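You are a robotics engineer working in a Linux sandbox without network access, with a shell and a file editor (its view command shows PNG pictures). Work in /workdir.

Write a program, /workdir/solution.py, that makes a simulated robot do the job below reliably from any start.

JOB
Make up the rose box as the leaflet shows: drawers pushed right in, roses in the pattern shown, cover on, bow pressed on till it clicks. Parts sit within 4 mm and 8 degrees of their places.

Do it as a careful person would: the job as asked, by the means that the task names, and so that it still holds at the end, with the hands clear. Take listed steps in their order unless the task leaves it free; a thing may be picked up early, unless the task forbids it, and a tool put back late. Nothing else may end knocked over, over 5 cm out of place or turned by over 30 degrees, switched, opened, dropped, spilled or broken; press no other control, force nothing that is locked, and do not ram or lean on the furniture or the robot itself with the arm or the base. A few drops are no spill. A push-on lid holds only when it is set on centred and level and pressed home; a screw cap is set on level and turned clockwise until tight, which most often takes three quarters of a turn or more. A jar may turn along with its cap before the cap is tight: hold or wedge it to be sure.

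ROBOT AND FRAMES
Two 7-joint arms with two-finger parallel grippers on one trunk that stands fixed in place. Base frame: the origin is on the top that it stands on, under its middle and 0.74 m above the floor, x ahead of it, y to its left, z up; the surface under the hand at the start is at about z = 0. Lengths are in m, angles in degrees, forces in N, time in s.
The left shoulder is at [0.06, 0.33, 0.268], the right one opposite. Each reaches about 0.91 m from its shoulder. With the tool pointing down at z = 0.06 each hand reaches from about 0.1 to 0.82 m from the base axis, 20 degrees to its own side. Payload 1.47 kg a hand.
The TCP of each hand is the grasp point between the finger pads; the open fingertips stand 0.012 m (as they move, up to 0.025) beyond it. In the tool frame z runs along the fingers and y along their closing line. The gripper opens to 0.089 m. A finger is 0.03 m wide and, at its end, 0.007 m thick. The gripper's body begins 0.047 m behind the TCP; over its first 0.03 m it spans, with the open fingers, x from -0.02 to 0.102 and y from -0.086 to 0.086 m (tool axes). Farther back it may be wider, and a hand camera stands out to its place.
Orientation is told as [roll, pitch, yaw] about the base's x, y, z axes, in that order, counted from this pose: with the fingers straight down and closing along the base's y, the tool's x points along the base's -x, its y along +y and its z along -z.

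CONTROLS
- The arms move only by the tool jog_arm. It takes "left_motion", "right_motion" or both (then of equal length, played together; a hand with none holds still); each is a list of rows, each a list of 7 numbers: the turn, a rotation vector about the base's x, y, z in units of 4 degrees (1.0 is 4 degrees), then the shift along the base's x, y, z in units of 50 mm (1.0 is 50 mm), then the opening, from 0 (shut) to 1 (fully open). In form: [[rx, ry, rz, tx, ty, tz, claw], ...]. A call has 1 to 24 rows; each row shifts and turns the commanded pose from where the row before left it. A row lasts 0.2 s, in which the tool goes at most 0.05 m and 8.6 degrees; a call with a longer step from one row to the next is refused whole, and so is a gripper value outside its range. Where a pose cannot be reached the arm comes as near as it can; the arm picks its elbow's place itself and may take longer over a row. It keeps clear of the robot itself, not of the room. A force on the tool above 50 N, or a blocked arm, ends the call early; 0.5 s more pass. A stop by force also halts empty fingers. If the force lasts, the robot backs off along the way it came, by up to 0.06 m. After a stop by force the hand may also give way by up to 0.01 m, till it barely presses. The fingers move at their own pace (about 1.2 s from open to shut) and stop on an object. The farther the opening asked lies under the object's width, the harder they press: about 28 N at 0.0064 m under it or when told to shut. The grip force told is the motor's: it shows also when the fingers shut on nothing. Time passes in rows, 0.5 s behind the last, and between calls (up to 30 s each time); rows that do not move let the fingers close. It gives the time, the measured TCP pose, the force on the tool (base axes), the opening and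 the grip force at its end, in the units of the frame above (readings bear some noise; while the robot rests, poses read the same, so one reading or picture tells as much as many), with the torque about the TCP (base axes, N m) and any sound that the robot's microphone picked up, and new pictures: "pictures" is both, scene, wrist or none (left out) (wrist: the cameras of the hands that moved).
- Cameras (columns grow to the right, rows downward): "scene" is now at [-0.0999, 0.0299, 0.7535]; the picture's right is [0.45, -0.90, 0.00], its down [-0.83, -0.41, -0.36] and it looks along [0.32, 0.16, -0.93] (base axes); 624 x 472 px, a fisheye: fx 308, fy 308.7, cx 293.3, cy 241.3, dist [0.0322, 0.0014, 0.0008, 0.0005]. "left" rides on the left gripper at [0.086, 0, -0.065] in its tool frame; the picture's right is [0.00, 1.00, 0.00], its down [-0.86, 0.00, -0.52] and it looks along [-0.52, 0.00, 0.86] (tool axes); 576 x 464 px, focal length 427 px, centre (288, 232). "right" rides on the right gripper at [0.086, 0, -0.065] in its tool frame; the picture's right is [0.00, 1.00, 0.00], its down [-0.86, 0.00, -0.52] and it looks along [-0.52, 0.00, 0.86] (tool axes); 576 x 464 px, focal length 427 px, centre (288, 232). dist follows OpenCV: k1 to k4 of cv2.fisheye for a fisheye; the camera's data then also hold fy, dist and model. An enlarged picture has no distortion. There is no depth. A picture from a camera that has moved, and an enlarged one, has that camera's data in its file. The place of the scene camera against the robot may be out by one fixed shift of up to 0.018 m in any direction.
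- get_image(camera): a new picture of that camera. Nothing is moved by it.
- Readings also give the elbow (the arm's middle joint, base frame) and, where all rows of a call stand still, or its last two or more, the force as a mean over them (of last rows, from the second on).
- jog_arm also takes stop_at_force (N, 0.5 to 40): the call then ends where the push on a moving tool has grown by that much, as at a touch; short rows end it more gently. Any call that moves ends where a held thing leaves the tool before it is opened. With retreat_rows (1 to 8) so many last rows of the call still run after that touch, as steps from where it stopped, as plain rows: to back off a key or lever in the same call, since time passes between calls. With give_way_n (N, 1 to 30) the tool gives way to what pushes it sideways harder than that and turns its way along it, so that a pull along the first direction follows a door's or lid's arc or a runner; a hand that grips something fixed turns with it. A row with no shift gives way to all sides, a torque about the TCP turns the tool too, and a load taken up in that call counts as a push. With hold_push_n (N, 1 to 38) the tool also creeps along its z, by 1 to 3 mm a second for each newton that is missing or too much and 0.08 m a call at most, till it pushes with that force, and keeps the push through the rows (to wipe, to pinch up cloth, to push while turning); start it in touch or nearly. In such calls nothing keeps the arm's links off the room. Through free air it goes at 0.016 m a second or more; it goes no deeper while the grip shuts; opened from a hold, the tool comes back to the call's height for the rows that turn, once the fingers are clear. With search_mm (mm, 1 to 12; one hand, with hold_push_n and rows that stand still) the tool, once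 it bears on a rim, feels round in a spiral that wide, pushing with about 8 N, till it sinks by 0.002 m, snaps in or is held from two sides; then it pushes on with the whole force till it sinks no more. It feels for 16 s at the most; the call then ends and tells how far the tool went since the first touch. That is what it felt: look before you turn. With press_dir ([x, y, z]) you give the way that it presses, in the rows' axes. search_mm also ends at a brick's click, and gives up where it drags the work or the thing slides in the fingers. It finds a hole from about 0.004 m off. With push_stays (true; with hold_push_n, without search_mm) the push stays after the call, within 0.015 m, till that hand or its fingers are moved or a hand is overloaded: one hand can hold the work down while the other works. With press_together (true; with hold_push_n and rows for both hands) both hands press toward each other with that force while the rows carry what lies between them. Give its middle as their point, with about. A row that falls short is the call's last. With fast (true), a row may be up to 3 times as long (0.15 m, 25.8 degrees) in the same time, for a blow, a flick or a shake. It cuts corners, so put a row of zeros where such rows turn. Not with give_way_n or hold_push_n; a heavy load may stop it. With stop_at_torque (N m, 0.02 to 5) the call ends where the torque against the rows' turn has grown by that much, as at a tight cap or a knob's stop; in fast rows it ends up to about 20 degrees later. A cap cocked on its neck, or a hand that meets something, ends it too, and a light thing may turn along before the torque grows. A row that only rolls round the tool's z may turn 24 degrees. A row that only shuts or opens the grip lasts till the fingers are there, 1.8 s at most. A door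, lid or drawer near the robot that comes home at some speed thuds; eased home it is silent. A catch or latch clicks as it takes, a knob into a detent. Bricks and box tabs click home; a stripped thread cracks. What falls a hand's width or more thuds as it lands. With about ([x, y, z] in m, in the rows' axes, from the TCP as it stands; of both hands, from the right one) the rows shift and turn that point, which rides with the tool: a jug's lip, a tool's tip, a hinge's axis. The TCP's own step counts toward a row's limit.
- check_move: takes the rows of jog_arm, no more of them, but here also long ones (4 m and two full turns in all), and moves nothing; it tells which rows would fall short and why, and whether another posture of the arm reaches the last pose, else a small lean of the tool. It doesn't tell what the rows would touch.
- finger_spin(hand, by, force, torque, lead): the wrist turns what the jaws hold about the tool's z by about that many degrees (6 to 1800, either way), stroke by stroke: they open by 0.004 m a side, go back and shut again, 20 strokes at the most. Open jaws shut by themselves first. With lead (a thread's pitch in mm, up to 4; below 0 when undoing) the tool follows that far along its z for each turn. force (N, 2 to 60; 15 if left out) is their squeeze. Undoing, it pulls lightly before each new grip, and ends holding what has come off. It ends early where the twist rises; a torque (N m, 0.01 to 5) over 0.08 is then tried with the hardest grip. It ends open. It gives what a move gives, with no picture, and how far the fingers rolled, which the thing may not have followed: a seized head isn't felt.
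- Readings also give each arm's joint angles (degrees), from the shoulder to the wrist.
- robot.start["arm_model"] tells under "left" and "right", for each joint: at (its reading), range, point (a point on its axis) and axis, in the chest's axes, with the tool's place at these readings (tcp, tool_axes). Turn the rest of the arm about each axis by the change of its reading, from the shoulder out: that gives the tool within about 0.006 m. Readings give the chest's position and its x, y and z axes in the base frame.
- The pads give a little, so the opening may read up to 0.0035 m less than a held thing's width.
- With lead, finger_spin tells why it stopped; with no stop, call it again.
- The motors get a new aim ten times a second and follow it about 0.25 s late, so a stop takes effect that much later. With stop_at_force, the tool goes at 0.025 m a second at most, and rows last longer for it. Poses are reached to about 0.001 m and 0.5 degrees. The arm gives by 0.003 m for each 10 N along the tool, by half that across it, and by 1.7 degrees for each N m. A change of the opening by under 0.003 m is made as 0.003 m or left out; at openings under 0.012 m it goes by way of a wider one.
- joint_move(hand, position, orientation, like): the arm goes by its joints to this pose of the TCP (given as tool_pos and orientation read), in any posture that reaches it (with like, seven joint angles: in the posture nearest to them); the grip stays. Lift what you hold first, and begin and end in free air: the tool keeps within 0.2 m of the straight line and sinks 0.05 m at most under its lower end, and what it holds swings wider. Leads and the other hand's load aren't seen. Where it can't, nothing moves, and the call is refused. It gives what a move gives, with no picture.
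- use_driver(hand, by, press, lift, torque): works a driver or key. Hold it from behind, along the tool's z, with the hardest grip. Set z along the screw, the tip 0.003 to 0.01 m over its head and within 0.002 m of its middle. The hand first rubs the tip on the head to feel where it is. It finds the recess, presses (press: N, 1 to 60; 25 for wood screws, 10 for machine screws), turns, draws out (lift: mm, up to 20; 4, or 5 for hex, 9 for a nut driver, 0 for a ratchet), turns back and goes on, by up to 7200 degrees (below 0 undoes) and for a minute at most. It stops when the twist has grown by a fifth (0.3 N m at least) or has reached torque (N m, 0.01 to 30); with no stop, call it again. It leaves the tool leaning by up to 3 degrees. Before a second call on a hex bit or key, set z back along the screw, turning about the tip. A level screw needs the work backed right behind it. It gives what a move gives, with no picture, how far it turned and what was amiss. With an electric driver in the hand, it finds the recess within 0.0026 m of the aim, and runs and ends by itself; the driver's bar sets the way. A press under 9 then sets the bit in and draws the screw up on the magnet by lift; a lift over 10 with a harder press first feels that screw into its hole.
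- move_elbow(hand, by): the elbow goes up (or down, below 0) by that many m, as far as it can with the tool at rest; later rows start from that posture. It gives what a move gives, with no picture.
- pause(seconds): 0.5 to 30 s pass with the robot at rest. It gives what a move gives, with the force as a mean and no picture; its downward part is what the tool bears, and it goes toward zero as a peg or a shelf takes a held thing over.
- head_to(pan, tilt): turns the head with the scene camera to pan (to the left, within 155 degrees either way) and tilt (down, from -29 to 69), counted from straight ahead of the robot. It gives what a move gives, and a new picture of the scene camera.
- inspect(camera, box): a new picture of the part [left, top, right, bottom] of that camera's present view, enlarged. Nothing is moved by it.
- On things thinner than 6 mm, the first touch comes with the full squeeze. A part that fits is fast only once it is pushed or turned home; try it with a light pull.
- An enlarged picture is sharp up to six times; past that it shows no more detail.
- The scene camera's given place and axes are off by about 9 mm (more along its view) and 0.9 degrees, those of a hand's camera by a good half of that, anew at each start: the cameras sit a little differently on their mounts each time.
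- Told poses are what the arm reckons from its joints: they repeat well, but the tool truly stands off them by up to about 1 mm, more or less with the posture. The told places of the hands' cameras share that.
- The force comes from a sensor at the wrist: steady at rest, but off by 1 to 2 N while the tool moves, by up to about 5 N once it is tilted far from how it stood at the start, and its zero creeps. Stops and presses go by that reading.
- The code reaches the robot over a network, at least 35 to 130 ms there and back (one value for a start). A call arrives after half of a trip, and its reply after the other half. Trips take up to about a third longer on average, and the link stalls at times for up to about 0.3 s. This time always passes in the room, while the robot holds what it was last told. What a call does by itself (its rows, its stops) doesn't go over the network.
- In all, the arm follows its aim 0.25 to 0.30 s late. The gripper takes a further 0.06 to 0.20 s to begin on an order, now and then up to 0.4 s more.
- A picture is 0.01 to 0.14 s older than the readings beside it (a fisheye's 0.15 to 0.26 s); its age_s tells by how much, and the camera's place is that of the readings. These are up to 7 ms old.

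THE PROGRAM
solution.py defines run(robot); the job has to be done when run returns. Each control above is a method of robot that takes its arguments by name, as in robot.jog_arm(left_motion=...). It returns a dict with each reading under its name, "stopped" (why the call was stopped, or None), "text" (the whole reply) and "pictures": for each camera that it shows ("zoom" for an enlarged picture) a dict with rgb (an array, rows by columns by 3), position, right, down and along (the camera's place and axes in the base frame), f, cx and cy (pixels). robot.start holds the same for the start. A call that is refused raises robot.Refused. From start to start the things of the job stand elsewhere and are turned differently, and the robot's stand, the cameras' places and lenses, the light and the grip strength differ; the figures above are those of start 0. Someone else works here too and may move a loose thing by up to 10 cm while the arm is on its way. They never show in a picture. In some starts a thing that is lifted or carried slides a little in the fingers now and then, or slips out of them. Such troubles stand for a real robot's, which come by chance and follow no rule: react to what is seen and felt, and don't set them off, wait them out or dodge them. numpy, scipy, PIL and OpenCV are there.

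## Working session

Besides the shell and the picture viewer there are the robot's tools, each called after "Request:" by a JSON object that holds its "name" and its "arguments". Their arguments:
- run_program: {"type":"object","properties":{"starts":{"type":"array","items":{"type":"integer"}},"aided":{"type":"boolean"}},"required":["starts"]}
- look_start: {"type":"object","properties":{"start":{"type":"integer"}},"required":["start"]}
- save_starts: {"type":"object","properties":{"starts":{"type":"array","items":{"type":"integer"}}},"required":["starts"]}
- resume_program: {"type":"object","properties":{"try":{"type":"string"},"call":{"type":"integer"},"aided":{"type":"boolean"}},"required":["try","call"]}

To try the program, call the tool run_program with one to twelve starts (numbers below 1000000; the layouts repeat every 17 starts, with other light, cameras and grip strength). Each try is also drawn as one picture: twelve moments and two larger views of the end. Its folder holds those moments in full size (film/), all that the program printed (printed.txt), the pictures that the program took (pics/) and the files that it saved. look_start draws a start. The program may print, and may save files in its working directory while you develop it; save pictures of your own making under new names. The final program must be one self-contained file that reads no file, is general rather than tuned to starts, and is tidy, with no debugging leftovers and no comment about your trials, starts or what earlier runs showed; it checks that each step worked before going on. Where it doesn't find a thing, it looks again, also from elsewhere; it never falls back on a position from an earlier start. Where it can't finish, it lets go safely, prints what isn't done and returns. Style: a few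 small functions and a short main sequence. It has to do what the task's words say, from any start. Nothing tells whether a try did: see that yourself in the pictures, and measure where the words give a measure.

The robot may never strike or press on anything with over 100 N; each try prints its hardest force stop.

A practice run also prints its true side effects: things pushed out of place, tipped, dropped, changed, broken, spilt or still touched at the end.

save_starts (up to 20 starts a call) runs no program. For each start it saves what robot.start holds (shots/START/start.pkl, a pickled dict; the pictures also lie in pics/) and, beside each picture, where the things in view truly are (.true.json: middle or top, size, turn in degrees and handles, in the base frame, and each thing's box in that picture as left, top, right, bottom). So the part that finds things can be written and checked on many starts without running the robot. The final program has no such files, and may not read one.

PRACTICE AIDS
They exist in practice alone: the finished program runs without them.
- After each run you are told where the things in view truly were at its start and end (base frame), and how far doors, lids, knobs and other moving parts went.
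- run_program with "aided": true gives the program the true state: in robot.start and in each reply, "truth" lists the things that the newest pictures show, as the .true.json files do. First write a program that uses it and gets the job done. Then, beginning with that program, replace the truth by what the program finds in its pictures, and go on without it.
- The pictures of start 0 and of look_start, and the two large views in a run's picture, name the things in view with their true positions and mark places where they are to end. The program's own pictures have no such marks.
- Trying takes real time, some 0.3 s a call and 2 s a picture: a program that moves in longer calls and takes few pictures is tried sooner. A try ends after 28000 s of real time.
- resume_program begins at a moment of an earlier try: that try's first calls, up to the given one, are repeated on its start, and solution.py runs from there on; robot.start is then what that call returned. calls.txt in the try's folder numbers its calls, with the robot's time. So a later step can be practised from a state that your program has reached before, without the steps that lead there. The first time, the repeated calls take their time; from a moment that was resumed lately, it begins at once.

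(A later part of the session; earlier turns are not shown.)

```bash
cd /workdir && cat src/00_head.py src/10_geometry.py src/17_table.py
```

```text
"""Make up the rose box: drawers in, roses in the leaflet's pattern, cover on, bow clicked on.

Lengths are in metres and angles in degrees. A thing's yaw turns its own axes about the base's z;
the box has its long side along its own x and its drawer slots toward its own -y.
"""
from collections import Counter
from copy import copy
from dataclasses import dataclass, field, replace
from functools import lru_cache
from heapq import heappop, heappush
from itertools import islice, product

import cv2
import numpy as np
from scipy import ndimage, optimize
from scipy.spatial.transform import Rotation

# The leaflet's pattern from above, back row first, with the drawers toward the viewer.
PATTERN = [["red", "white", "purple", "red"],
           ["white", "purple", "red", "white"],
           ["purple", "red", "white", "purple"]]

# The parts.
BOX_HALF, FOAM_HALF, RIM_Z, FOAM_Z = np.array([0.106, 0.081]), np.array([0.102, 0.077]), 0.066, 0.074
HOLES = np.array([[x, y, FOAM_Z] for y in (0.05, 0, -0.05) for x in (-0.075, -0.025, 0.025, 0.075)])
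SLOTS_X, SLOT_Z = (-0.05, 0.05), 0.003
DRAWER_HALF, DRAWER_Z, KNOB = np.array([0.028, 0.05]), 0.029, 0.013
HEAD_RADIUS, HEAD_TO_TOP, HEAD_TO_TIP = 0.02, 0.0165, 0.046
COVER_Z, PEG_Z, BOW_RADIUS, BOW_Z = 0.0535, 0.074, 0.036, 0.03
RACK_HALF, RACK_Z, STEM = np.array([0.08, 0.109]), 0.034, 0.027

# The sixteen seats in the box: what goes there, and where in the box's axes. The roses' are numbered as the holes.
SEATS = [(colour, hole + [0, 0, HEAD_TO_TIP - STEM]) for colour, hole in zip(sum(PATTERN, []), HOLES)]
SEATS += [("drawer", (x, DRAWER_HALF[1] - BOX_HALF[1], SLOT_Z)) for x in SLOTS_X]
SEATS += [("cover", (0, 0, RIM_Z)), ("bow", (0, 0, RIM_Z + COVER_Z))]
COVER, BOW = 14, 15
STAGES = {"drawers": (12, 13), "back row": range(4), "middle row": range(4, 8), "front row": range(8, 12),
          "cover": (COVER,), "bow": (BOW,)}

# The robot.
SHOULDER = {"left": np.array([0.06, 0.33, 0.268]), "right": np.array([0.06, -0.33, 0.268])}
JOINT_SIGN = {"left": np.array([-1, 1, -1, 1, -1, 1, -1]), "right": np.ones(7)}
JOINT_RANGE = np.array([[-135, -75, -105, 3, -110, -45, -170], [135, 112, 105, 177, 110, 165, 170]])  # as used
UPPER_ARM, FOREARM = np.array([0.0525, 0, 0.293]), np.array([-0.0775, 0, 0.3425])
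WRIST = np.array([-0.076, 0, 0.2468])
CAMERA_PLACE, CAMERA_TILT = np.array([0.086, 0, -0.065]), 31.0
FULL_GAP, FINGER_HALF = 0.0888, 0.015
LEAST_ROOM = 0.485  # that the shoulders need to each side; no wall stands nearer
WORST_COST = 9.0  # moves that cost more are not made
UP = np.array([0, 0, 1.0])
MIDDLE = np.array([0.33, 0.18, 0])  # of the part of the table that is searched


class Trouble(Exception):
    """A step did not work out."""


# ---------------------------------------------------------------- geometry

def norm(v):
    return np.linalg.norm(v, axis=-1)


def unit(v):
    return v / np.maximum(norm(v), 1e-12)[..., None]


def wrap(angle, period=360):
    return (angle + period / 2) % period - period / 2


def heading(v):
    return np.degrees(np.arctan2(v[1], v[0]))


def at_height(point, z):
    return np.array([point[0], point[1], z])


def turn(axes, *angles):
    """Rotation matrices from Euler angles, each a number or an array."""
    angles = np.stack(np.broadcast_arrays(*angles), -1)
    matrices = Rotation.from_euler(axes, angles.reshape(-1, len(axes)), degrees=True).as_matrix()
    return matrices.reshape(angles.shape[:-1] + (3, 3))


def turning(direction, other):
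    """The least turn that takes one direction to another."""
    return Rotation.align_vectors(other, direction)[0].as_matrix()


def tool_axes(yaw, lean=0.0):
    """Fingers down, camera opposite to yaw; a positive lean moves the hand's body toward yaw."""
    return turn("ZY", yaw, lean) @ np.diag([-1.0, 1, -1])


def lattice(half, step):
    """Points that fill a rectangle round the origin, its edges included."""
    xs, ys = (np.linspace(-h, h, int(np.ceil(2 * h / step)) + 1) for h in half)
    return np.array([[x, y, 0] for x in xs for y in ys])


def forward(side, joints):
    """Elbow, wrist, TCP and tool axes for rows of joint angles."""
    q = np.atleast_2d(joints) * JOINT_SIGN[side]
    upper = turn("ZYZ", *q[:, :3].T)
    fore = upper @ turn("Y", q[:, 3])
    last = fore @ turn("ZY", *q[:, 4:6].T)
    elbow = SHOULDER[side] + upper @ UPPER_ARM
    wrist = elbow + fore @ FOREARM
    return elbow, wrist, wrist + last @ WRIST, last @ turn("Z", q[:, 6] + 180)


def inverse(side, pos, axes):
    """Rows of joint angles that reach a pose: closed form, for each of many angles of the last joint."""
    roll = np.repeat(np.arange(-170, 171, 2.0), 2)
    last = axes @ turn("Z", 180 - roll)
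    span = pos - last @ WRIST - SHOULDER[side]
    bend = (norm(span) ** 2 - norm(UPPER_ARM) ** 2 - norm(FOREARM) ** 2) / (2 * norm(UPPER_ARM) * norm(FOREARM))
    elbow = np.degrees(np.arccos(bend.clip(-1, 1)) + np.arctan2(*UPPER_ARM[::2]) - np.arctan2(*FOREARM[::2]))
    slant = np.degrees(np.arctan2(*(UPPER_ARM + turn("Y", elbow) @ FOREARM).T[::2]))
    along, hinge = unit(span), last[:, :, 1]
    share = (along * hinge).sum(1)
    across = hinge - share[:, None] * along
    cos = -share / np.tan(np.radians(elbow - slant)) / np.maximum(norm(across), 1e-9)
    sin = np.resize([1, -1], len(roll)) * np.sqrt((1 - cos ** 2).clip(0))
    inward = unit(cos[:, None] * unit(across) + sin[:, None] * np.cross(along, unit(across)))
    upper = np.stack([inward, np.cross(along, inward), along], -1) @ turn("Y", -slant)
    rest = (upper @ turn("Y", elbow)).transpose(0, 2, 1) @ last
    q = np.degrees([np.arctan2(upper[:, 1, 2], upper[:, 0, 2]), np.arccos(upper[:, 2, 2].clip(-1, 1)),
                    np.arctan2(upper[:, 2, 1], -upper[:, 2, 0]), np.radians(elbow),
                    np.arctan2(-rest[:, 0, 1], rest[:, 1, 1]), np.arctan2(-rest[:, 2, 0], rest[:, 2, 2]),
                    np.radians(roll)]).T[(abs(bend) < 1) & (abs(cos) < 1)]
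    q = wrap(np.r_[q, q * [1, -1, 1, 1, 1, 1, 1] + [180, 0, 180, 0, 0, 0, 0]] * JOINT_SIGN[side])
    return q[((q > JOINT_RANGE[0]) & (q < JOINT_RANGE[1])).all(1)]


def follow(side, joints, pos, axes):
    """The postures on the straight way to a pose, if the joints turn as little as they can."""
    way = [joints]
    for steps_left in (5, 4, 3, 2, 1):
        _, _, places, frames = forward(side, way[-1] + np.r_[np.zeros((1, 7)), 0.01 * np.eye(7)])
        places, frames = np.r_[places, [pos]], np.r_[frames, [axes]]
        changes = np.c_[places - places[0], Rotation.from_matrix(frames @ frames[0].T).as_rotvec()]
        way.append(way[-1] + 0.01 * np.linalg.pinv(changes[1:8].T) @ changes[8] / steps_left)
    return np.array(way)


def finger_reach(gap):
    """How far the fingertips stand beyond the TCP."""
    return np.sqrt(0.055 ** 2 - (gap / 2 - 0.009) ** 2) - 0.03


@lru_cache
def hand_balls(gap):
    """The hand as balls (x, y, z, radius) in its tool axes."""
    tip = finger_reach(gap)
    balls = [(0, 0, -0.068, 0.021), (-0.038, 0, -0.1, 0.024), (0.06, 0, -0.11, 0.012),
             (0, 0, -0.175, 0.044), (0, 0, -0.25, 0.055)]
    for s in (-1, 1):
        balls += [(x, s * (gap / 2 + 0.003), tip - 0.003, 0.003) for x in (-0.012, 0, 0.012)]
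        balls += [(x, s * (gap / 2 + 0.006), tip - 0.022, 0.006) for x in (-0.009, 0.009)]
        balls += [(0, s * (gap / 2 + 0.012), tip - 0.048, 0.015), (0, s * (gap / 2 + 0.03), -0.055, 0.017),
                  (0, s * 0.03, -0.068, 0.021), (0, s * 0.018, -0.115, 0.038), (0.092, s * 0.008, -0.085, 0.02)]
    return np.array(balls)


def placed(balls, pos, axes):
    """Balls given in tool axes, in the base frame (for one pose or for rows of poses)."""
    centres = np.expand_dims(pos, -2) + balls[:, :3] @ np.swapaxes(axes, -1, -2)
    return np.concatenate([centres, np.broadcast_to(balls[:, 3:], centres.shape[:-1] + (1,))], -1)


def arm_balls(side, joints):
    """Upper arm (first four), forearm and wrist as a chain of balls, for rows of joint angles."""
    q = np.atleast_2d(joints) * JOINT_SIGN[side]
    upper = turn("ZYZ", *q[:, :3].T)
    shoulder = placed(np.array([[0, 0, 0, 0.06], [0, -0.07, 0, 0.06]]), SHOULDER[side], turn("Z", q[:, 0]))
    middle = placed(np.array([[0, 0, 0.16, 0.06], [*UPPER_ARM, 0.07]]), SHOULDER[side], upper)
    fore = np.array([[0, 0.088, 0, 0.05], [-0.07, 0.08, 0.09, 0.05], [-0.0775, 0, 0.13, 0.06],
                     [-0.0775, 0, 0.24, 0.06], [*FOREARM, 0.075]])
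    return np.concatenate([shoulder, middle, placed(fore, middle[:, 1, :3], upper @ turn("Y", q[:, 3]))], 1)


def ball_gaps(a, b):
    """Least distance between two sets of balls (the leading axes broadcast)."""
    a, b = a[..., :, None, :], b[..., None, :, :]
    return (norm(a[..., :3] - b[..., :3]) - a[..., 3] - b[..., 3]).min((-1, -2))


@dataclass(eq=False)
class Block:
    """A solid: a cuboid with half sizes, grown by a radius."""
    centre: np.ndarray
    half: tuple
    axes: np.ndarray = field(default_factory=lambda: np.eye(3))
    radius: float = 0.0

    def distance(self, points):
        out = abs((points - self.centre) @ self.axes) - self.half
        return norm(out.clip(0)) + out.max(-1).clip(None, 0) - self.radius

    def corners(self):
        """Balls whose hull is the solid's part above the table."""
        points = self.centre + np.array(list(product((-1, 1), repeat=3))) * self.half @ self.axes.T
        return np.c_[points[:, :2], points[:, 2].clip(0), np.full(8, self.radius)]


def clearance(balls, solids):
    """Distance of each ball to the nearest of the solids."""
    gaps = [solid.distance(balls[..., :3]) for solid in solids]
    return np.min(gaps + [np.ones(balls.shape[:-1])], axis=0) - balls[..., 3]


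MAST = [Block(np.array([0, 0, 0.4]), (0.015, 0.015, 0.4), radius=0.015),
        Block(np.array([0, 0, 0]), (0, 0, 0), radius=0.058),
        Block(np.array([0.035, 0, 0.07]), (0.05, 0.03, 0.03))]
COLUMNS = [Block(at_height(shoulder, z), (0, 0, z), radius=radius)
           for shoulder in SHOULDER.values() for z, radius in ((0, 0.068), (0.13, 0.056))]
STAND = MAST + COLUMNS
BEHIND = Block(np.array([-1, 0, 0]), (0.97, 0, 2), radius=0.09)  # the hands stay away from the mast and what is behind it


# ---------------------------------------------------------------- the table

def wall(way, room):
    return Block((2 + room) * np.array(way), (2, 2, 2))


class Table:
    """What is known of the table: the job's things, the walls, and where anything else stands."""
    CELL = 0.005

    def __init__(self):
        self.things = []
        self.walls = [wall((1, 0, 0), 0.68), wall((0, 1, 0), LEAST_ROOM), wall((0, -1, 0), 2)]  # until they are seen
        self.struck = []  # places where a hand has met something unseen
        self.reserved = []  # room that has to stay free, as things
        self.box_place = None  # where the box stood before it was shifted
        self.move, self.failed = None, []  # the move that was begun last, and those that did not work out
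        self.grid = square(np.array([0.38, 0.22, 0]), 164, self.CELL)[72:258]
        self.eye = UP  # of the scene camera
        self.known, self.clutter = np.zeros((2, *self.grid.shape[:2]), bool)
        self.to_clutter = self.to_unknown = np.ones(self.known.shape)

    box = property(lambda self: next(iter(self.all("box")), None))

    def all(self, *kinds):
        return [thing for thing in self.things if thing.kind in kinds]

    def update(self, old, new):
        self.things[self.things.index(old)] = new
        return new

    def solids(self, ignore=()):
        things = [solid for thing in self.things if thing not in ignore for solid in thing.solids()]
        return STAND + self.walls + self.struck + things

    def floor(self, point):
        """The height of what a thing at this place would lie on."""
        tops = [0.0]
        for thing in self.all("box", "rack", "cover"):
            half = BODIES[thing.kind][0][1]
            if (abs(thing.local(point)[:2]) < np.add(half[:2], 0.005)).all():
                tops.append(thing.pos[2] + half[2])
        return max(tops)

    def find_walls(self, view):
        """A wall stands where the table's colour gives way to the wall's for good, behind or to a side."""
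        view, xs, ys = view.without(self.things, 0.02), self.grid[:, 0, 0], self.grid[0, :, 1]
        behind = np.array([view.sample("wall", self.grid), view.sample("seen", self.grid)])
        left = behind[:, (xs > -0.02) & (xs < 0.72)].transpose(0, 2, 1)
        sides = (behind, xs, (1, 0, 0)), (left, ys, (0, 1, 0)), (left[:, ::-1], -ys[::-1], (0, -1, 0))
        for i, ((colour, seen), places, way) in enumerate(sides):
            shown = ndimage.minimum_filter1d(seen, 12, axis=0) > 0.9
            rises = ndimage.correlate1d(colour, np.repeat([-1, 1], 6) / 6, axis=0) * shown
            share = ndimage.uniform_filter1d(((colour * seen).sum(1) + 1) / (seen.sum(1) + 1), 5)
            lasts = np.r_[np.minimum.accumulate(share[::-1])[::-1][6:], np.ones(6)] > 0.35
            rise = rises.sum(1) / (shown.sum(1) + 10) * (places > (0.62 if way[0] else 0.42)) * lasts
            if rise.max() > 0.25:
                self.walls[i] = wall(way, max(places[rise.argmax()] - 0.035, LEAST_ROOM))

    def map_clutter(self, views, keep=True):
        """Notes what the scene view and further ones show besides the job's things, where that is not yet known."""
        known, clutter, self.eye = self.known.copy(), self.clutter.copy(), views[0].eye
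        to_walls = clearance(np.insert(self.grid, 3, 0.02, -1), self.walls)
        for view in (view.without(self.things, 0.014) for view in views):
            fresh = (view.sample("seen", self.grid) > 0.99) & ~known
            marks = (view.sample("other", self.grid) > 0.5) & (to_walls > 0)
            marks |= (view.sample("wall", self.grid) < 0.3) & (to_walls < -0.08)
            clutter |= ndimage.binary_opening(ndimage.binary_closing(marks & fresh, np.ones((3, 3))), np.ones((3, 3)))
            known |= fresh | (to_walls < 0)
        for thing in self.things:
            known |= clearance(np.insert(self.grid + thing.pos[2] * UP, 3, 0.018, -1), thing.solids()) < 0
        unknown = ndimage.binary_opening(~known, np.ones((5, 5))) | (self.grid[..., 0] < -0.03)
        joined = cv2.morphologyEx(np.uint8(clutter), cv2.MORPH_CLOSE, np.ones((19, 9))) > 0
        self.to_clutter, self.to_unknown = (ndimage.distance_transform_edt(~area) * self.CELL for area in (joined, unknown))
        if keep:
            self.known, self.clutter = known, clutter

    def room(self, balls, distances):
        cells = np.moveaxis((balls[..., :2] - self.grid[0, 0, :2]) / self.CELL, -1, 0)
        return ndimage.map_coordinates(distances, cells, order=1, mode="nearest") - balls[..., 3]

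    def clutter_gaps(self, balls):
        """How far balls are from the other things, which may reach up as far as they hide the table from the scene camera."""
        low = (balls[..., 2:3] - balls[..., 3:]).clip(0, 0.3)
        behind = np.concatenate([balls[..., :3] + (balls[..., :3] - self.eye) * low / (self.eye[2] - low), balls[..., 3:]], -1)
        return np.max([self.room(balls, self.to_clutter), self.room(behind, self.to_clutter) - 0.01, low[..., 0] - 0.28], 0)

    def free_room(self, balls, ignore=()):
        """How much bare table there is round each of some rows of balls; what wasn't seen counts in part."""
        solids = self.solids(ignore) + [solid for thing in self.reserved for solid in thing.solids()]
        return np.min([clearance(balls, solids), self.room(balls, self.to_clutter),
                       (self.room(balls, self.to_unknown) + 0.01).clip(0.005)], axis=(0, -1))
```

```bash
cd /workdir && cat src/40_handling.py src/90_main.py
```

```text
# ---------------------------------------------------------------- taking and putting down

@dataclass
class Grip:
    """How things of a kind are held."""
    point: tuple  # between the fingers' ends, in the thing's axes
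    depth: float  # of that point beyond the TCP
    wide: float  # the gap that clears the thing
    tight: float  # the gap that is asked for to hold it
    width: tuple  # least and most of the gap that holds it
    lift: float  # the height that frees it from where it stands
    spins: range  # turns about its own z that leave it the same


GRIPS = {
    "drawer": Grip((0, -0.033, 0.017), 0.016, 0.071, 0.0515, (0.0535, 0.06), 0.05, range(1)),
    "cover": Grip((0, 0, 0.064), 0.018, 0.04, 0.004, (0.008, 0.018), 0.07, range(0, 360, 180)),
    "bow": Grip((0, 0, 0.019), 0.018, 0.045, 0.008, (0.013, 0.032), 0.04, range(0, 360, 30)),
    **dict.fromkeys(COLOURS, Grip((0, 0, 0), 0.02, 0.05, 0.0266, (0.0288, 0.039), 0.055, range(0, 360, 15))),
}


def seats_for(thing, seats):
    return [seat for seat in seats if SEATS[seat][0] == thing.kind]


def lean(axes):
    return np.degrees(np.arccos(np.clip(-axes[2, 2], -1, 1)))


def grip_pose(thing, axes):
    grip = GRIPS[thing.kind]
    return thing.place(grip.point) - grip.depth * axes[:, 2], axes


def holds(thing):
    """The ways in which a thing can lie in the hand, each with a cost; the cheapest first."""
    if thing.is_rose:
        nods = range(-60, 61, 15) if thing.tilt < 10 else range(-170, 171, 10)
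        angles = [(0.02 * abs(nod) + 0.6 * (nod > 0), 0, nod) for nod in nods]
    else:
        yaws = {"drawer": (90, -90), "cover": range(0, 180, 30), "bow": [0]}[thing.kind]
        nods = (0, 12, -12, 24, -24) if thing.kind == "drawer" else (0, 14, -14)
        angles = [(0.06 * abs(nod), yaw, nod) for nod, yaw in product(nods, yaws)]
    model = Thing(thing.kind, np.zeros(3))
    return [(cost, model.seen_from(*grip_pose(model, tool_axes(yaw, nod)))) for cost, yaw, nod in sorted(angles)]


def tool_pose(held, goal):
    """Where the tool is when what it holds is at a goal."""
    axes = goal.axes @ held.axes.T
    return goal.pos - axes @ held.pos, axes


def tool_poses(held, goal, slope=0.2):
    """The same for each spin that leaves the thing as it is, as far as the fingers point down and close about level."""
    poses = (tool_pose(held, replace(goal, axes=goal.axes @ turn("Z", spin))) for spin in GRIPS[goal.kind].spins)
    return [(pos, axes) for pos, axes in poses if lean(axes) < 68 and abs(axes[2, 1]) < slope]


def looking_down(axes):
    """Tool axes to look with before a grip: the grip's own, or more upright ones if the camera would look along the table."""
    if axes[2, 0] > -0.1:
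        return [axes]
    return [tool_axes(heading(-axes[:, 0]), nod) for nod in ((0,) if axes[2, 0] > -0.45 else (0, -18))]


def take_moves(arm, held, thing):
    grip, moves = GRIPS[thing.kind], []
    target, distance = {"cover": (thing.pos + 0.05 * UP, 0.3), "drawer": (thing.pos + 0.02 * UP, 0.22)}.get(
        thing.kind, (thing.place(grip.point), 0.2))
    skews = (0, 12, -12, 24, -24) if 45 < thing.tilt < 145 else [0]  # a lying rose turns along with the shutting fingers
    for (_, square_axes), skew in product(tool_poses(held, thing, 0.2 + 0.32 * (thing.tilt > 45)), skews):
        pos, axes = grip_pose(thing, turn("Z", skew) @ square_axes)
        cost = 0.06 * abs(skew) + 0.03 * max(lean(axes) - 45, 0) + 4 * abs(axes[2, 1])
        for rank, sighting in enumerate(looking_down(axes)):
            poses = [aimed(sighting, target, distance), (pos + 0.04 * UP, axes), (pos, axes)]
            moves.append(Move(arm, poses, cost + 0.5 * rank, grip.wide, lift=grip.lift + 0.04))
    return moves


def can_take(arms, thing, ignore):
    return any(best_move(take_moves(arm, held, thing), ignore) for (_, held), arm in product(holds(thing), arms))


def put_moves(arm, held, goal):
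    grip = GRIPS[goal.kind]
    return [Move(arm, [(pos + (grip.lift + 0.04) * UP, axes), (pos + 0.012 * UP, axes), (pos, axes)], 0, grip.wide, held)
            for pos, axes in tool_poses(held, goal)]


@dataclass
class Plan:
    """An arm takes a thing so that it lies in the hand in a way that suits a goal."""
    cost: float
    arm: Arm
    thing: Thing
    held: Thing
    goal: object


def plans(arms, thing, goals, moves_to, ignore=()):
    """Plans to take a thing to one of the goals, where moves_to(arm, held, goal) are the moves that put it there."""
    ignore = [thing, *ignore]
    for (cost, held), arm in product(holds(thing), sorted(arms, key=lambda arm: norm(thing.pos - SHOULDER[arm.side]))):
        taking = best_move(take_moves(arm, held, thing), ignore) if any(moves_to(arm, held, goal) for goal in goals) else None
        for goal in goals if taking else ():
            putting = best_move(moves_to(arm, held, goal), ignore)
            if putting:
                yield Plan(cost + taking.cost + putting.cost, arm, thing, held, goal)


def good_plan(options, enough=2.2):
    """The first of the plans that is cheap enough, a bar that drops with each one; else the cheapest, or None."""
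    best = None
    for count, option in enumerate(options):
        best = option if best is None or option.cost < best.cost else best
        if best.cost < enough + 0.3 * count:
            break
    return best


def hover(plan):
    """Brings the open fingers just above a thing, looking twice on the way; gives the thing as it is seen."""
    arm, thing, table = plan.arm, plan.thing, plan.arm.table
    move = begin(take_moves(arm, plan.held, thing), [thing])
    if not move:
        raise Trouble(f"there is no way to a {NAMES[thing.kind]}")
    arm.set_gap(FULL_GAP)
    seen = sight(table, [arm.view()], thing)
    if seen and seen.kind == thing.kind and norm((seen.pos - thing.pos)[:2]) < 0.015:
        swivel = wrap(seen.yaw - thing.yaw, 180) * (thing.kind == "drawer" or 10 < thing.tilt < 150)
        pos, axes = grip_pose(seen, turn("Z", swivel) @ move.poses[-1][1])
        if clearance(placed(hand_balls(FULL_GAP), pos + 0.04 * UP, axes), STAND).min() < 0.03:
            arm.set_gap(move.gap)
        arm.go(pos + 0.04 * UP, axes)
        close = search([arm.view()], [replace(seen, kind="peg") if seen.kind == "cover" else seen], 0.02, 0.0012)[0]
        _say('hover', _err(seen), (close.pos - seen.pos).round(4), round(close.score, 2))
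        if close.score > 0.2 and norm(close.pos - seen.pos) < 0.008:
            return table.update(thing, seen.moved((close.pos - seen.pos) * (0.5 if axes[2, 0] > -0.3 else 0)))
    raise Trouble(f"a {NAMES[thing.kind]} is not where it was")


def take(plan):
    """Takes a thing and lifts it; tells if it did, as the thing may turn out to lie otherwise."""
    arm, grip, thing = plan.arm, GRIPS[plan.thing.kind], hover(plan)
    pos, axes = grip_pose(thing, arm.axes)
    if thing.axes[:, 2] @ plan.thing.axes[:, 2] < 0.9:
        arm.go(arm.pos + 0.05 * UP)
        return False
    arm.set_gap(grip.wide)
    if arm.feel(pos, axes, force=4, expected=0.004) and 0.004 < arm.pos[2] - pos[2] < 0.008:  # a finger grazes it
        arm.feel(pos, axes, force=8)
    if arm.pos[2] > pos[2] + 0.004:
        raise Trouble(f"the fingers met something above a {NAMES[thing.kind]}")
    if not grip.width[0] < arm.set_gap(grip.tight) < grip.width[1]:
        arm.set_gap(grip.wide)
        raise Trouble(f"the fingers missed a {NAMES[thing.kind]}")
    arm.table.things.remove(thing)
    axes = arm.axes.T @ thing.axes
    axes = plan.held.axes if thing.kind == "drawer" else turning(axes[:, 2], axes[:, 2] * [1, 0, 1]) @ axes
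    point = (thing.place(grip.point) - arm.pos) @ arm.axes * [1, 0, 1]
    arm.held = replace(thing, pos=point - axes @ grip.point, axes=axes)
    arm.go(arm.pos + grip.lift * UP, step=0.012)
    arm.go(arm.pos + 0.04 * UP)
    return True


def put_down(arm, goal):
    """Sets what the hand holds on the table; tells if the arm found a way there."""
    move = begin(put_moves(arm, arm.held, goal))
    if not move:
        return False
    pos, axes = move.poses[-1]
    if arm.feel(pos - 0.004 * UP, axes) and arm.pos[2] > pos[2] + 0.015:
        arm.table.reserved.append(goal)
        raise Trouble(f"the place for the {NAMES[goal.kind]} is not free")
    arm.release(GRIPS[goal.kind].wide)
    arm.table.things.append(goal)
    arm.go(arm.pos + 0.09 * UP, step=0.015)
    return True


def resting_poses(thing):
    """How a thing can rest on the table, at the origin. A rose lies."""
    if thing.is_rose:
        return [Thing(thing.kind, 0.02 * UP, turn("ZY", way, 100 if thing.tilt > 120 else 80)) for way in range(0, 360, 45)]
    yaws = {"drawer": range(0, 360, 45), "cover": (0, 45, 90, 135, thing.yaw), "bow": [0]}[thing.kind]
    return [Thing(thing.kind, np.zeros(3)).turned(yaw) for yaw in yaws]


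def spots(table, thing, models, near):
    """Poses for a thing on bare table, well apart from each other; roomy ones near a point and in easy reach first."""
    places = lattice((0.25, 0.6), 0.02) + [0.36, 0.05, 0]
    options = []
    for model in models:
        room = table.free_room(placed(model.balls(), places, np.eye(3)), [thing])
        costs = 4 * norm(places - near) + 8 * (abs(places[:, 0] - 0.375) - 0.125).clip(0)
        costs += 20 * (0.08 - room).clip(0) + 25 * (0.03 - room).clip(0) + 3 * (room < 0.008)
        options += [(cost, model.moved(place)) for cost, place in zip(costs[room > 0.003], places[room > 0.003])]
    given = []
    for _, spot in sorted(options, key=lambda option: option[0]):
        if all(norm(spot.pos - other.pos) > 0.07 or abs(spot.axes - other.axes).max() > 0.9 for other in given):
            given.append(spot)
            yield spot


def relays(bench, thing, onward):
    """Plans that take a thing to bare spots; with onward, their costs include taking it from there to its seat."""
    table, arms = bench.table, bench.free_arms
    seats = seats_for(thing, table.box.open_seats(range(len(SEATS))))[:1]
    for spot in islice(spots(table, thing, resting_poses(thing), at_height(thing.pos + table.box.pos, 0) / 2), 24):
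        plan = good_plan(plans(arms, thing, [spot], put_moves))
        rest = plan and onward and good_plan(plans(arms, spot, seats, seat_moves, [thing]), 4)
        if rest or plan and not onward:
            yield replace(plan, cost=plan.cost + (rest.cost if rest else 0))


def set_aside(bench, thing, onward=True, worst=np.inf):
    """Moves a thing to a bare spot; tells if there was a way to, at less than a cost."""
    plan = can_take(bench.free_arms, thing, [thing]) and good_plan(relays(bench, thing, onward), 7 if onward else 4)
    if not plan or plan.cost > worst:
        return False
    _say('set aside', _err(thing), plan.arm.side, plan.goal.pos.round(2), round(plan.cost, 1), round(lean(plan.held.axes * -1)))
    if take(plan) and not put_down(plan.arm, plan.goal):
        unload(plan.arm)
    return True


def unload(arm):
    """Puts what the hand holds on a bare spot; a rose is stood up only if it can't be laid down, as it may fall over."""
    thing, near = arm.load, at_height(arm.table.box.pos, 0)
    for models in (resting_poses(thing), [Thing(thing.kind, HEAD_TO_TIP * UP)] * thing.is_rose):
        models = [model for model in models if tool_poses(arm.held, model)]
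        if any(put_down(arm, spot) for spot in islice(spots(arm.table, thing, models, near), 60)):
            return
    raise Trouble(f"there is no room to put the {NAMES[thing.kind]} down")


def nudge_moves(table, arms, thing, shift):
    """Moves that bring shut fingers down beside a thing and push it along."""
    way, balls = unit(shift), thing.balls()
    behind = ((balls[:, :3] - thing.pos) @ way - balls[:, 3]).min()
    start = at_height(thing.pos, table.floor(thing.pos) + 0.012) + (behind - 0.024) * way
    for arm, yaw, nod in product(arms, range(0, 360, 90), (0, 15, -15, 30, -30)):
        axes = tool_axes(heading(way) + yaw, nod)
        tips = (start + 0.1 * UP, start, start + shift + 0.012 * way)
        yield Move(arm, [(tip - 0.022 * axes[:, 2], axes) for tip in tips], 0.02 * abs(nod) + 0.5 * (yaw % 180 == 0), 0)


def nudge(table, arms, thing):
    """Pushes a thing that can't be taken toward where it can."""
    balls, solids, options = thing.balls(), table.solids([thing]), []
    for angle, length in product(range(0, 360, 90 if thing.kind == "drawer" else 30), (0.04, 0.08, 0.12)):
        shift = turn("Z", thing.yaw + angle) @ [length, 0, 0]
        way = placed(balls, shift * np.linspace(0, 1, 7)[:, None], np.eye(3))
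        gaps, room = clearance(way, solids).min(1), table.free_room(way[-1], [thing])
        if gaps.min() > min(gaps[0], 0.003) - 0.003 and room > -0.002:
            options.append((8 * length + 40 * (0.05 - room).clip(0), shift))
    shifts = (shift for _, shift in sorted(options, key=lambda option: option[0]))
    shifts = list(islice((shift for shift in shifts if best_move(nudge_moves(table, arms, thing, shift), [thing])), 6))
    if not shifts:
        raise Trouble(f"a {NAMES[thing.kind]} is out of reach")
    shift = next((shift for shift in shifts if can_take(arms, thing.moved(shift), [thing])), shifts[0])
    _say('nudge', _err(thing), shift.round(3), len(shifts))
    move = begin(nudge_moves(table, arms, thing, shift), [thing])
    if move:
        arm, (start, axes), (end, _) = move.arm, *move.poses[1:]
        arm.set_gap(0)
        if not arm.feel(start, axes):
            arm.feel(end, axes, force=6)
            table.update(thing, thing.moved(shift))


# ---------------------------------------------------------------- the job

def fit(arm, seats):
    """Fits the part that an arm holds into one of the seats; tells if the arm could get there."""
    for seat in seats_for(arm.held, seats):
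        move = begin(seat_moves(arm, arm.held, seat))
        if move:
            FITTERS[arm.held.kind](arm, seat, move.poses[-1][1])
            return True
    return False


def fetch(bench, seats):
    """Takes a part for one of the seats, the most awkward first, or else moves one to a better place."""
    table = bench.table
    parts = [thing for thing in table.things if seats_for(thing, seats)]
    loose = [part for part in parts if table.floor(part.pos) != RACK_Z]
    awkward = [part for part in loose if part.tilt > 10
               and all(other.tilt > 10 or norm(other.pos - part.pos) > 0.14 for other in loose)]
    parts.sort(key=lambda part: (part not in awkward, part not in loose, part.tilt > 10, norm(part.pos - table.box.pos)))
    if not parts:
        raise Trouble(f"no {NAMES[SEATS[seats[0]][0]]} is to be seen")
    for part in parts:
        plan = good_plan(plans(bench.free_arms, part, seats_for(part, seats), seat_moves))
        if plan and plan.cost > 7 and set_aside(bench, part, worst=plan.cost + 0.5):
            return
        if plan:
            _say('plan', _err(part), plan.arm.side, plan.goal, round(plan.cost, 1), round(lean(plan.held.axes * -1)))
            if part.kind in ("drawer", "cover"):
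                look_at_box(table, [plan.arm])
            if take(plan) and not fit(plan.arm, [plan.goal]):
                unload(plan.arm)
            return
    if len(bench.free_arms) == 1:
        unload(bench.free_arms[0].other)
    elif not any(set_aside(bench, part) for part in parts):
        work_free(bench, parts[0])


def complete(bench, seats):
    """Fills the seats of one stage."""
    for _ in range(3 * len(seats) + 2):
        for seat in list(bench.table.box.ajar):
            push_drawer(bench.table, bench.free_arms, seat)
        empty = bench.table.box.open_seats(seats)
        if not empty:
            return
        holding = [arm for arm in bench.arms if arm.held]
        if not any(fit(arm, empty) for arm in holding):
            for arm in holding:
                if seats_for(arm.held, empty) or not bench.table.reserved:
                    unload(arm)
            fetch(bench, empty)
    raise Trouble("a part does not go to its seat")


def assemble(bench):
    if not bench.free_arms:
        unload(min(bench.arms, key=lambda arm: (arm.held.kind == "cover", arm.held.is_rose)))
    survey(bench)
    if lanes(bench.table.box):
        make_room(bench)
    complete(bench, STAGES["drawers"])
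    restore_room(bench)
    for seats in STAGES.values():
        complete(bench, seats)


def back_off(bench):
    for arm in bench.arms:
        arm.rise(0.2)
        if not arm.held:
            arm.set_gap(FULL_GAP)


def empty_hands(bench):
    back_off(bench)
    for arm in bench.arms:
        if arm.held:
            unload(arm)


def let_go(bench):
    """Lowers what the hands hold till it touches something, and lets go of it there."""
    for arm in bench.arms:
        if arm.held:
            arm.feel(at_height(arm.pos, 0.02))
            arm.release(GRIPS[arm.held.kind].wide)


def leave(bench):
    """Puts down what the hands still hold, and takes them out of the way."""
    for step in (empty_hands, empty_hands, let_go, back_off, Bench.rest):
        try:
            step(bench)
        except (Trouble, bench.robot.Refused) as trouble:
            print(f"While leaving: {trouble}.")


def run(robot):
    bench, setbacks = Bench(robot), Counter()
    while len(bench.filled) < len(SEATS) and setbacks[len(bench.filled)] < 8:
        try:
            back_off(bench)
            assemble(bench)
        except (Trouble, robot.Refused) as trouble:
            print(f"Looking again: {trouble}.")
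            setbacks[len(bench.filled)] += 1
            bench.table.failed += [bench.table.move] if bench.table.move else []
    leave(bench)
    undone = [name for name, seats in STAGES.items() if not bench.filled.issuperset(seats)]
    print(f"Not done: {', '.join(undone)}." if undone else "The rose box is made up.")
```

```bash
cd /workdir && cat src/50_fitting.py src/60_room.py
```

```text
# ---------------------------------------------------------------- fitting the parts

LANE, LET_GO = 0.107, 0.041  # how far out of its seat a drawer is set down, and let go


def seat_moves(arm, held, seat):
    """Moves that show the box to the hand's camera and then bring the held part to its seat."""
    box, moves = arm.table.box, []
    part, out = box.seat(seat), -box.axes[:, 1]
    for pos, axes in tool_poses(held, part):
        upright = tool_axes(heading(-axes[:, 0]))
        if part.kind == "drawer":
            sighting = aimed(upright, box.place([SEATS[seat][1][0], 0, FOAM_Z]), 0.3, 20)
            way = [pos + LANE * out + 0.08 * UP, pos + LANE * out, pos + LET_GO * out]
        elif part.is_rose:
            sighting, way = aimed(upright, box.place(HOLES[seat]), 0.21, 18), [pos + 0.04 * UP, pos]
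        elif part.kind == "cover":
            sighting, way = aimed(axes, box.place([0, 0, FOAM_Z]), 0.3, 20), [pos + 0.07 * UP, pos]
        else:
            sighting, way = aimed(upright, part.pos + 0.02 * UP, 0.2, 14), [pos + 0.04 * UP, pos]
        if lean(axes) < (58 if arm.held else 47):  # a plan leaves some slack
            moves.append(Move(arm, [sighting] + [(place, axes) for place in way], 0,
                              0.042 if part.is_rose else GRIPS[part.kind].wide, held))
    return moves


def look_at_box(table, arms, yaws=range(0, 360, 30)):
    return track_box(table, look(look_moves(arms, table.box.place([0, 0, FOAM_Z]), 0.25, yaws=yaws)))[0]


def check_box(arm, view):
    """The box as it is known, if a picture that is half hidden by a large part shows it still there."""
    box = arm.table.box
    seen = refine([view], Thing("veiled box", box.pos, box.axes) if arm.held.kind == "cover" else box, 0.12)
    off = norm(seen.place(HOLES) - box.place(HOLES)).mean()
    _say('check_box', round(off, 4), round(seen.score, 2))
    if off > 0.01:
        arm.table.update(box, replace(box, pos=seen.pos, axes=seen.axes))
        raise Trouble("the box is not where it was")
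    return box


def note_drawer(table, arms, seat, knob):
    """Looks at the box, and notes by how much a drawer whose knob ends at a point stands out of its seat."""
    box = look_at_box(table, arms)
    across, along, _ = box.seat(seat).local(knob) + [0, DRAWER_HALF[1] + KNOB, 0]
    _say('drawer out', round(-along, 4), round(across, 4))
    box.ajar[seat] = -along
    if abs(across) > 0.015 or -along > 0.09:
        box.filled.remove(seat)
        del box.ajar[seat]
        raise Trouble("a drawer has missed its slot")


def set_level(arm, pos, axes):
    """Stands the held drawer on the table; if it has tipped in the fingers, it is let down and gripped anew."""
    arm.feel(pos - 0.009 * UP, axes)
    if not -0.007 < arm.pos[2] - pos[2] < 0.02:
        raise Trouble("the drawer does not come down on the table")
    if arm.pos[2] > pos[2] + 0.002:
        _say('regrip', round(arm.pos[2] - pos[2], 4))
        held = arm.held
        arm.release(0.064)
        arm.go(pos, axes)
        arm.held = held
        arm.set_gap(GRIPS["drawer"].tight)


def fit_drawer(arm, seat, axes):
    """Slides the held drawer half way into its slot."""
    box = check_box(arm, arm.view())
    home, axes = tool_pose(arm.held, box.seat(seat))
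    out = -box.axes[:, 1]
    arm.go(home + LANE * out + 0.08 * UP, axes)
    set_level(arm, at_height(home + LANE * out, home[2] - SLOT_Z), axes)
    home = at_height(home, arm.pos[2] + SLOT_Z + 0.001)
    arm.go(home + LANE * out, axes)
    if arm.feel(home + LET_GO * out, axes, force=8):
        arm.feel(home + LANE * out, axes, force=8)
        raise Trouble("the drawer jams")
    box.filled.add(seat)
    box.ajar[seat] = LET_GO
    drawer = arm.release(0.067)
    arm.go(arm.pos + 0.11 * UP, step=0.015)
    arm.set_gap(FULL_GAP)
    note_drawer(arm.table, [arm], seat, drawer.place([0, -DRAWER_HALF[1] - KNOB, 0]))


def push_moves(arms, box, seat):
    """Moves that bring shut fingers down behind the knob of a drawer and push it home."""
    out = -box.axes[:, 1]
    end = at_height(box.seat(seat).place([0, -DRAWER_HALF[1] - KNOB - FINGER_HALF, 0]), 0.012)
    start = end + (box.ajar[seat] + 0.012) * out
    for arm, side, nod in product(arms, (90, -90), (0, 12, -12, 24, -24)):
        axes = tool_axes(box.yaw + side, nod)
        yield Move(arm, [(tip - 0.022 * axes[:, 2], axes) for tip in (start + 0.12 * UP, start, end)], 0.05 * abs(nod), 0)


def push_drawer(table, arms, seat):
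    """Pushes a drawer by its knob until the box slides along with it."""
    for attempt in range(3):
        move = begin(push_moves(arms, table.box, seat))
        if not move:
            raise Trouble("there is no way to push a drawer in")
        arm, out, (above, axes), (start, _), (end, _) = move.arm, -table.box.axes[:, 1], *move.poses
        arm.set_gap(0)
        arm.go(start + 0.075 * UP, axes)
        if arm.feel(start, axes):
            raise Trouble("something stands behind a drawer")
        arm.feel(end - 0.006 * out, axes, force=10, step=0.004)
        knob = arm.pos + 0.022 * axes[:, 2] - FINGER_HALF * out
        arm.go(arm.pos + 0.015 * out, step=0.01)
        arm.go(at_height(arm.pos, above[2]))
        arm.set_gap(FULL_GAP)
        note_drawer(table, [arm], seat, knob)
        if table.box.ajar[seat] < 0.0025 + 0.0005 * attempt:
            del table.box.ajar[seat]
            return
    raise Trouble("a drawer does not go right in")


def aim_rose(arm, tip, axes):
    """Notes where the held rose's stem ends, and gives the tool's axes, near these, that stand it upright."""
    stem = unit(arm.held.pos - tip)
    arm.held = replace(arm.held, pos=tip + HEAD_TO_TIP * stem, axes=turning(arm.held.axes[:, 2], stem) @ arm.held.axes)
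    spin = Rotation.from_matrix(turning(axes @ stem, UP)).as_rotvec()
    return Rotation.from_rotvec(spin * ramp(np.degrees(norm(spin)), 3, 8)).as_matrix() @ axes


def plant_rose(arm, seat, axes):
    """Sticks the held rose into its hole; where its stem meets the foam, the height tells how to aim better."""
    table, sighting = arm.table, (arm.pos, arm.axes)
    view = arm.view()
    known = table.box
    box, holes = track_box(table, view)
    if norm(box.pos - known.pos) > 0.015:
        raise Trouble("the box has been moved")
    hole = at_height(holes.get(seat, box.place(HOLES[seat])), FOAM_Z)
    seen = find_stem_tip(view, arm.load)
    tip = (seen - arm.pos) @ arm.axes if seen is not None else arm.held.place([0, 0, -HEAD_TO_TIP])
    _say('tip', (tip * 1000).round(1), (arm.held.place([0, 0, -HEAD_TO_TIP]) * 1000).round(1), seen is not None, seat in holes, len(holes), _held(arm))
    for offset in ((0, 0), (0, 0), (-3, 0), (3, 0), (0, 3), (0, -3)):
        axes = aim_rose(arm, tip, axes)
        above = hole - axes @ (tip + np.r_[offset, 0] / 1000)
        arm.go(above + 0.012 * UP, axes)
        arm.feel(above - (STEM + 0.004) * UP, axes)
        if 0.006 < above[2] - arm.pos[2] < STEM - 0.004:  # the stem rubs in its hole
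            arm.feel(above - (STEM + 0.004) * UP, axes, force=6)
        depth = above[2] - arm.pos[2]
        _say('depth', round(depth, 4), arm.readings[arm.side + '_ft_force'])
        if depth > 0.015:
            break
        ray = tip - CAMERA_PLACE
        tip = tip + ray * np.clip(depth - 0.001, -0.005, 0.005) / (axes @ ray)[2]
        arm.go(arm.pos + (0.01 + max(depth, 0)) * UP)
    else:
        raise Trouble("a rose does not find its hole")
    box.filled.add(seat)
    arm.release(0.042)
    arm.go(arm.pos + 0.04 * UP, step=0.01)
    arm.go(*sighting)
    rose = search([arm.view()], [box.seat(seat)], 0.02, 0.0015)[0]
    _say('planted', round(1000 * norm(rose.pos - box.seat(seat).pos), 1), round(rose.score, 2))
    if rose.score < 0.3 or norm(rose.pos - box.seat(seat).pos) > 0.007:
        box.filled.remove(seat)
        raise Trouble("a rose does not stand in its hole")


def nest_cover(arm, goal, corner):
    """Lowers one corner of the held cover beside the foam, draws it against the foam, and lets the rest down."""
    signs = np.r_[corner, 0]
    point = signs * np.r_[FOAM_HALF, 0]

    def pose(out, height, tilt):
        axes = goal.axes @ turn("XY", -3.2 * tilt * signs[1], 2.5 * tilt * signs[0])
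        place = goal.place(point + out * signs) + height * UP - axes @ point
        return tool_pose(arm.held, replace(goal, pos=place, axes=axes))

    for step in ((0.003, 0.014, 1), (0.003, 0.002, 1), (-0.004, 0.002, 1), (-0.003, 0.003, 0), (-0.003, -0.005, 0)):
        arm.feel(*pose(*step), force=5, step=0.004)
        _say('nest', step, (arm.pos - pose(*step)[0]).round(4))
    return goal.moved(-0.003 * goal.axes @ signs)


def put_cover(arm, seat, axes):
    """Puts the held cover on, and feels with the open fingers whether its top is as low as it should be."""
    view, grip = arm.view(), GRIPS["cover"]
    box = check_box(arm, view)
    guesses = [arm.load.turned(angle).moved(-sag * UP)
               for angle, sag in product(np.arange(-10, 10.1, 0.5), (-0.0015, 0, 0.0015, 0.003, 0.0045, 0.006))]
    seen = search([View(arm.camera, view.picture)], guesses, 0.001, 0.0012)[0]
    _say('cover in hand', _err(seen), _err(arm.load), _held(arm))
    if seen.score > 0.06:
        arm.held = seen.seen_from(arm.pos, arm.axes)
    goal = max((box.seat(seat), box.seat(seat).turned(180)), key=lambda goal: goal.axes[:, 0] @ arm.load.axes[:, 0])
    arm.go(*tool_pose(arm.held, goal.moved(0.06 * UP)))
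    for corner in ((1, 1), (-1, -1), (1, -1)):
        goal = nest_cover(arm, goal, corner)
        cover = arm.release(grip.wide)
        arm.feel(arm.pos - 0.016 * UP, force=5)
        top = arm.lowest()
        _say('cover top', round(top, 4))
        if top < goal.pos[2] + COVER_Z + 0.002:
            arm.table.update(box, box.moved(goal.pos - box.seat(seat).pos)).filled.add(seat)
            return arm.go(arm.pos + 0.09 * UP, step=0.015)
        arm.go(arm.pos + 0.004 * UP)
        arm.set_gap(grip.tight)
        arm.held = replace(cover, pos=at_height(cover.pos, top - COVER_Z)).seen_from(arm.pos, arm.axes)
        arm.feel(arm.pos + 0.015 * UP, force=10)
    raise Trouble("the cover does not go down")


def press_home(arm, **options):
    """Presses down harder and harder until something has clicked."""
    for force in (20, 30, 38):
        if not arm.clicked:
            arm.jog(rows=8, hold_push_n=force, press_dir=[0, 0, -1], **options)
            _say('press', force, arm.pos, arm.readings[arm.side + '_ft_force'])


def put_bow(arm, seat, axes):
    """Feels the held bow onto the cover's peg and presses it till it clicks, with the shut fingers if need be."""
    box, view = arm.table.box, arm.view()
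    peg = refine([view], Thing("peg", box.seat(COVER).pos), 0.02)
    seen = peg if peg.score > 0.5 else refine([view], box.seat(COVER), 0.02)
    shift = seen.pos - box.seat(COVER).pos
    _say('peg', shift.round(4), peg.score, _held(arm))
    if seen.score < 0.1 or norm(shift) > 0.01:
        raise Trouble("the box is not where it was")
    pos = box.seat(seat).pos + shift / 2 - axes @ arm.held.pos
    arm.go(pos + 0.03 * UP, axes)
    arm.clicked = False
    arm.feel(pos - 0.004 * UP, axes)
    _say('bow', (arm.pos - pos).round(4), arm.readings[arm.side + '_ft_force'])
    press_home(arm, search_mm=6)
    _say('bow', (arm.pos - pos).round(4), arm.readings[arm.side + '_ft_force'])
    if not arm.clicked and arm.pos[2] > pos[2] + 0.01:
        raise Trouble("the bow does not find its peg")
    bow = arm.release(GRIPS["bow"].wide)
    arm.go(arm.pos + 0.04 * UP, step=0.015)
    if not arm.clicked:
        arm.set_gap(0)
        arm.go(at_height(bow.pos, arm.pos[2]), tool_axes(heading(-axes[:, 0])))
        arm.feel(arm.pos - 0.04 * UP)
        press_home(arm)
    if not arm.clicked:
        raise Trouble("the bow does not click")
    box.filled.add(seat)
    arm.go(arm.pos + 0.05 * UP, step=0.015)


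FITTERS = {"drawer": fit_drawer, "cover": put_cover, "bow": put_bow, **dict.fromkeys(COLOURS, plant_rose)}


# ---------------------------------------------------------------- room for the drawers

def lanes(box):
    """The room that the drawers need in front of the empty slots."""
    return [Thing("lane", box.place([SEATS[seat][1][0], -BOX_HALF[1] - 0.064, 0]), box.axes)
            for seat in box.open_seats(STAGES["drawers"])]


def drag_moves(arms, box, shift):
    """Moves that set open fingers on the foam and slide the box along the table."""
    top = box.place([0, 0, FOAM_Z + finger_reach(FULL_GAP)])
    return [Move(arm, [(place, tool_axes(yaw)) for place in (top + 0.09 * UP, top, top + shift)])
            for arm, yaw in product(arms, range(0, 360, 30))]


def drag_box(table, arms, goal):
    """Slides the box to a place."""
    table.box_place = table.box.pos if table.box_place is None else table.box_place
    for _ in range(3):
        box = look_at_box(table, arms)
        shift = goal - box.pos
        move = norm(shift) > 0.008 and begin(drag_moves(arms, box, shift), [box])
        if not move:
            return
        arm, (top, axes) = move.arm, move.poses[1]
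        arm.set_gap(FULL_GAP)
        arm.go(top + 0.02 * UP, axes)
        if not arm.feel(top - 0.008 * UP) or arm.pos[2] > top[2] + 0.008:
            raise Trouble("the fingers miss the top of the box")
        arm.jog(rows=4, hold_push_n=10)
        arm.jog(arm.pos + shift * (1 + 0.004 / norm(shift)), step=0.006, hold_push_n=10)
        table.update(box, box.moved(shift))
        arm.go(at_height(arm.pos, top[2] + 0.09))


def clearings(table):
    """Shifts of the box, each with a cost and with the loose things that are then in the way; the cheapest first."""
    box, shifts = table.box, lattice((0.18, 0.18), 0.015)
    front = placed(np.vstack([lane.balls() for lane in lanes(box)]), shifts, np.eye(3))
    body = placed(box.balls()[::2], shifts[:, None] * np.linspace(0.25, 1, 4)[:, None], np.eye(3))
    body, moved = body.reshape(len(shifts), -1, 4), norm(shifts) > 0.001
    costs = 12 * norm(shifts) + 1.0 * moved
    loose = [thing for thing in table.things if thing.kind in NAMES and table.floor(thing.pos) != RACK_Z]
    for balls, counts in ((front, True), (body, moved)):
        costs += np.where(counts & (table.free_room(balls, loose + [box]) < 0.002), np.inf, 0)
    blocks = np.zeros((len(shifts), len(loose)), bool)
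    for i, thing in enumerate(loose):
        fingers = [Block(thing.place(GRIPS["drawer"].point), (0.05, 0.01, 0.03), thing.axes)] * (thing.kind == "drawer")
        near = clearance(box.balls(), thing.solids() + fingers).min()
        blocks[:, i] = moved & (clearance(body, thing.solids() + fingers).min(1) < min(0.015, near))
        blocks[:, i] |= (thing.kind != "drawer") & (clearance(front, thing.solids()).min(1) < 0.012)
        costs += blocks[:, i] * {"cover": 3.0, "drawer": 1.5, "bow": 1.5}.get(thing.kind, 2.0)
    for i in np.argsort(costs)[:np.isfinite(costs).sum()]:
        yield costs[i], shifts[i], [thing for thing, blocking in zip(loose, blocks[i]) if blocking]


def drawer_cost(arm, shift, blockers):
    """What it costs an arm to fit the drawers once the box is shifted and some things are out of the way."""
    table, box = arm.table, arm.table.box
    drawers, moves = table.all("drawer"), []
    if norm(shift) > 0.001:
        moves.append(best_move(drag_moves([arm], box, shift), blockers + [box]))
    shifted = table.update(box, box.moved(shift))
    for seat in box.open_seats(STAGES["drawers"]):
        options = [replace(move, cost=cost) for cost, held in holds(Thing("drawer", MIDDLE))
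                   for move in seat_moves(arm, held, seat)]
        moves.append(all(moves) and best_move(options, blockers + drawers))
    table.update(shifted, box)
    far = sum(norm((drawer.pos - SHOULDER[arm.side])[:2]) > 0.72 for drawer in drawers)
    return sum(move.cost - 1 for move in moves) + 4 * far if all(moves) else np.inf


def choose_room(bench):
    """The cheapest shift of the box for the drawers to go in, the things in the way, and the arm for the work."""
    best, tried = None, []
    bench.table.reserved = []
    for cost, shift, blockers in clearings(bench.table):
        if len(tried) > 30 or (best and best[0] < cost + 1):
            break
        if all(norm(shift - other) > 0.025 for other in tried):
            tried.append(shift)
            for arm in bench.free_arms:
                total = cost + drawer_cost(arm, shift, blockers)
                best = (total, shift, blockers, arm) if total < (best[0] if best else np.inf) else best
    if not best:
        raise Trouble("there is no room for the drawers to go in")
    _say('room', round(best[0], 1), best[1].round(3), _fmt(best[2]), best[3].side, len(tried))
    return best[1:]


def clear_away(bench, thing, helper):
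    """Sets a thing aside, or has the helping arm hold it up; tells if there was a way to."""
    lifting = not helper.held and good_plan(plans([helper], thing, [thing], put_moves))
    if not (lifting and thing.is_rose) and set_aside(bench, thing, onward=False):
        return True
    if lifting:
        take(lifting)
    return bool(lifting)


def make_room(bench):
    """Takes things out of the way and shifts the box, so that the drawers can go in."""
    table = bench.table
    (shift, blockers, worker), box = choose_room(bench), table.box
    table.reserved = [box.moved(share * shift) for share in (0, 0.5, 1)] + lanes(box.moved(shift))
    for _ in range(len(blockers) + 2):
        blockers = [thing for thing in table.all(*NAMES) if any(norm(thing.pos - old.pos) < 0.015 for old in blockers)]
        blockers.sort(key=lambda thing: thing.kind not in ("drawer", "bow"))
        if blockers and not any(clear_away(bench, thing, worker.other) for thing in blockers):
            work_free(bench, blockers[0])
    if norm(shift) > 0.001:
        drag_box(table, [worker], box.pos + shift)


def work_free(bench, thing):
    """Slides the box away from a thing that can't be taken, or pushes the thing; all has to be looked at anew then."""
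    table, box, arms = bench.table, bench.table.box, bench.free_arms
    table.reserved = []
    beside = lanes(box) and clearance(thing.balls(), box.solids()).min() < 0.05
    for shift in sorted(lattice((0.06, 0.06), 0.02), key=norm)[1:] if beside else ():
        shifted = table.update(box, box.moved(shift))
        helps = table.free_room(shifted.balls(), [shifted]) > 0.002 and can_take(arms, thing, [thing])
        table.update(shifted, box)
        if helps:
            drag_box(table, arms, shifted.pos + 0.005 * unit(shift))
            break
    else:
        nudge(table, arms, thing)
    raise Trouble(f"a {NAMES[thing.kind]} had to be worked free")


def restore_room(bench):
    """Slides the box back to where it stood, if the way is free."""
    table = bench.table
    table.reserved = []
    if table.box_place is not None:
        shift = table.box_place - table.box.pos
        way = placed(table.box.balls(), shift * np.linspace(0.25, 1, 4)[:, None], np.eye(3))
        free = np.cumprod(clearance(way, table.solids([table.box])).min(1) > 0.002).sum() / 4
        if free * norm(shift) > 0.025:
            drag_box(table, bench.free_arms, table.box.pos + free * shift)
        table.box_place = None
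```

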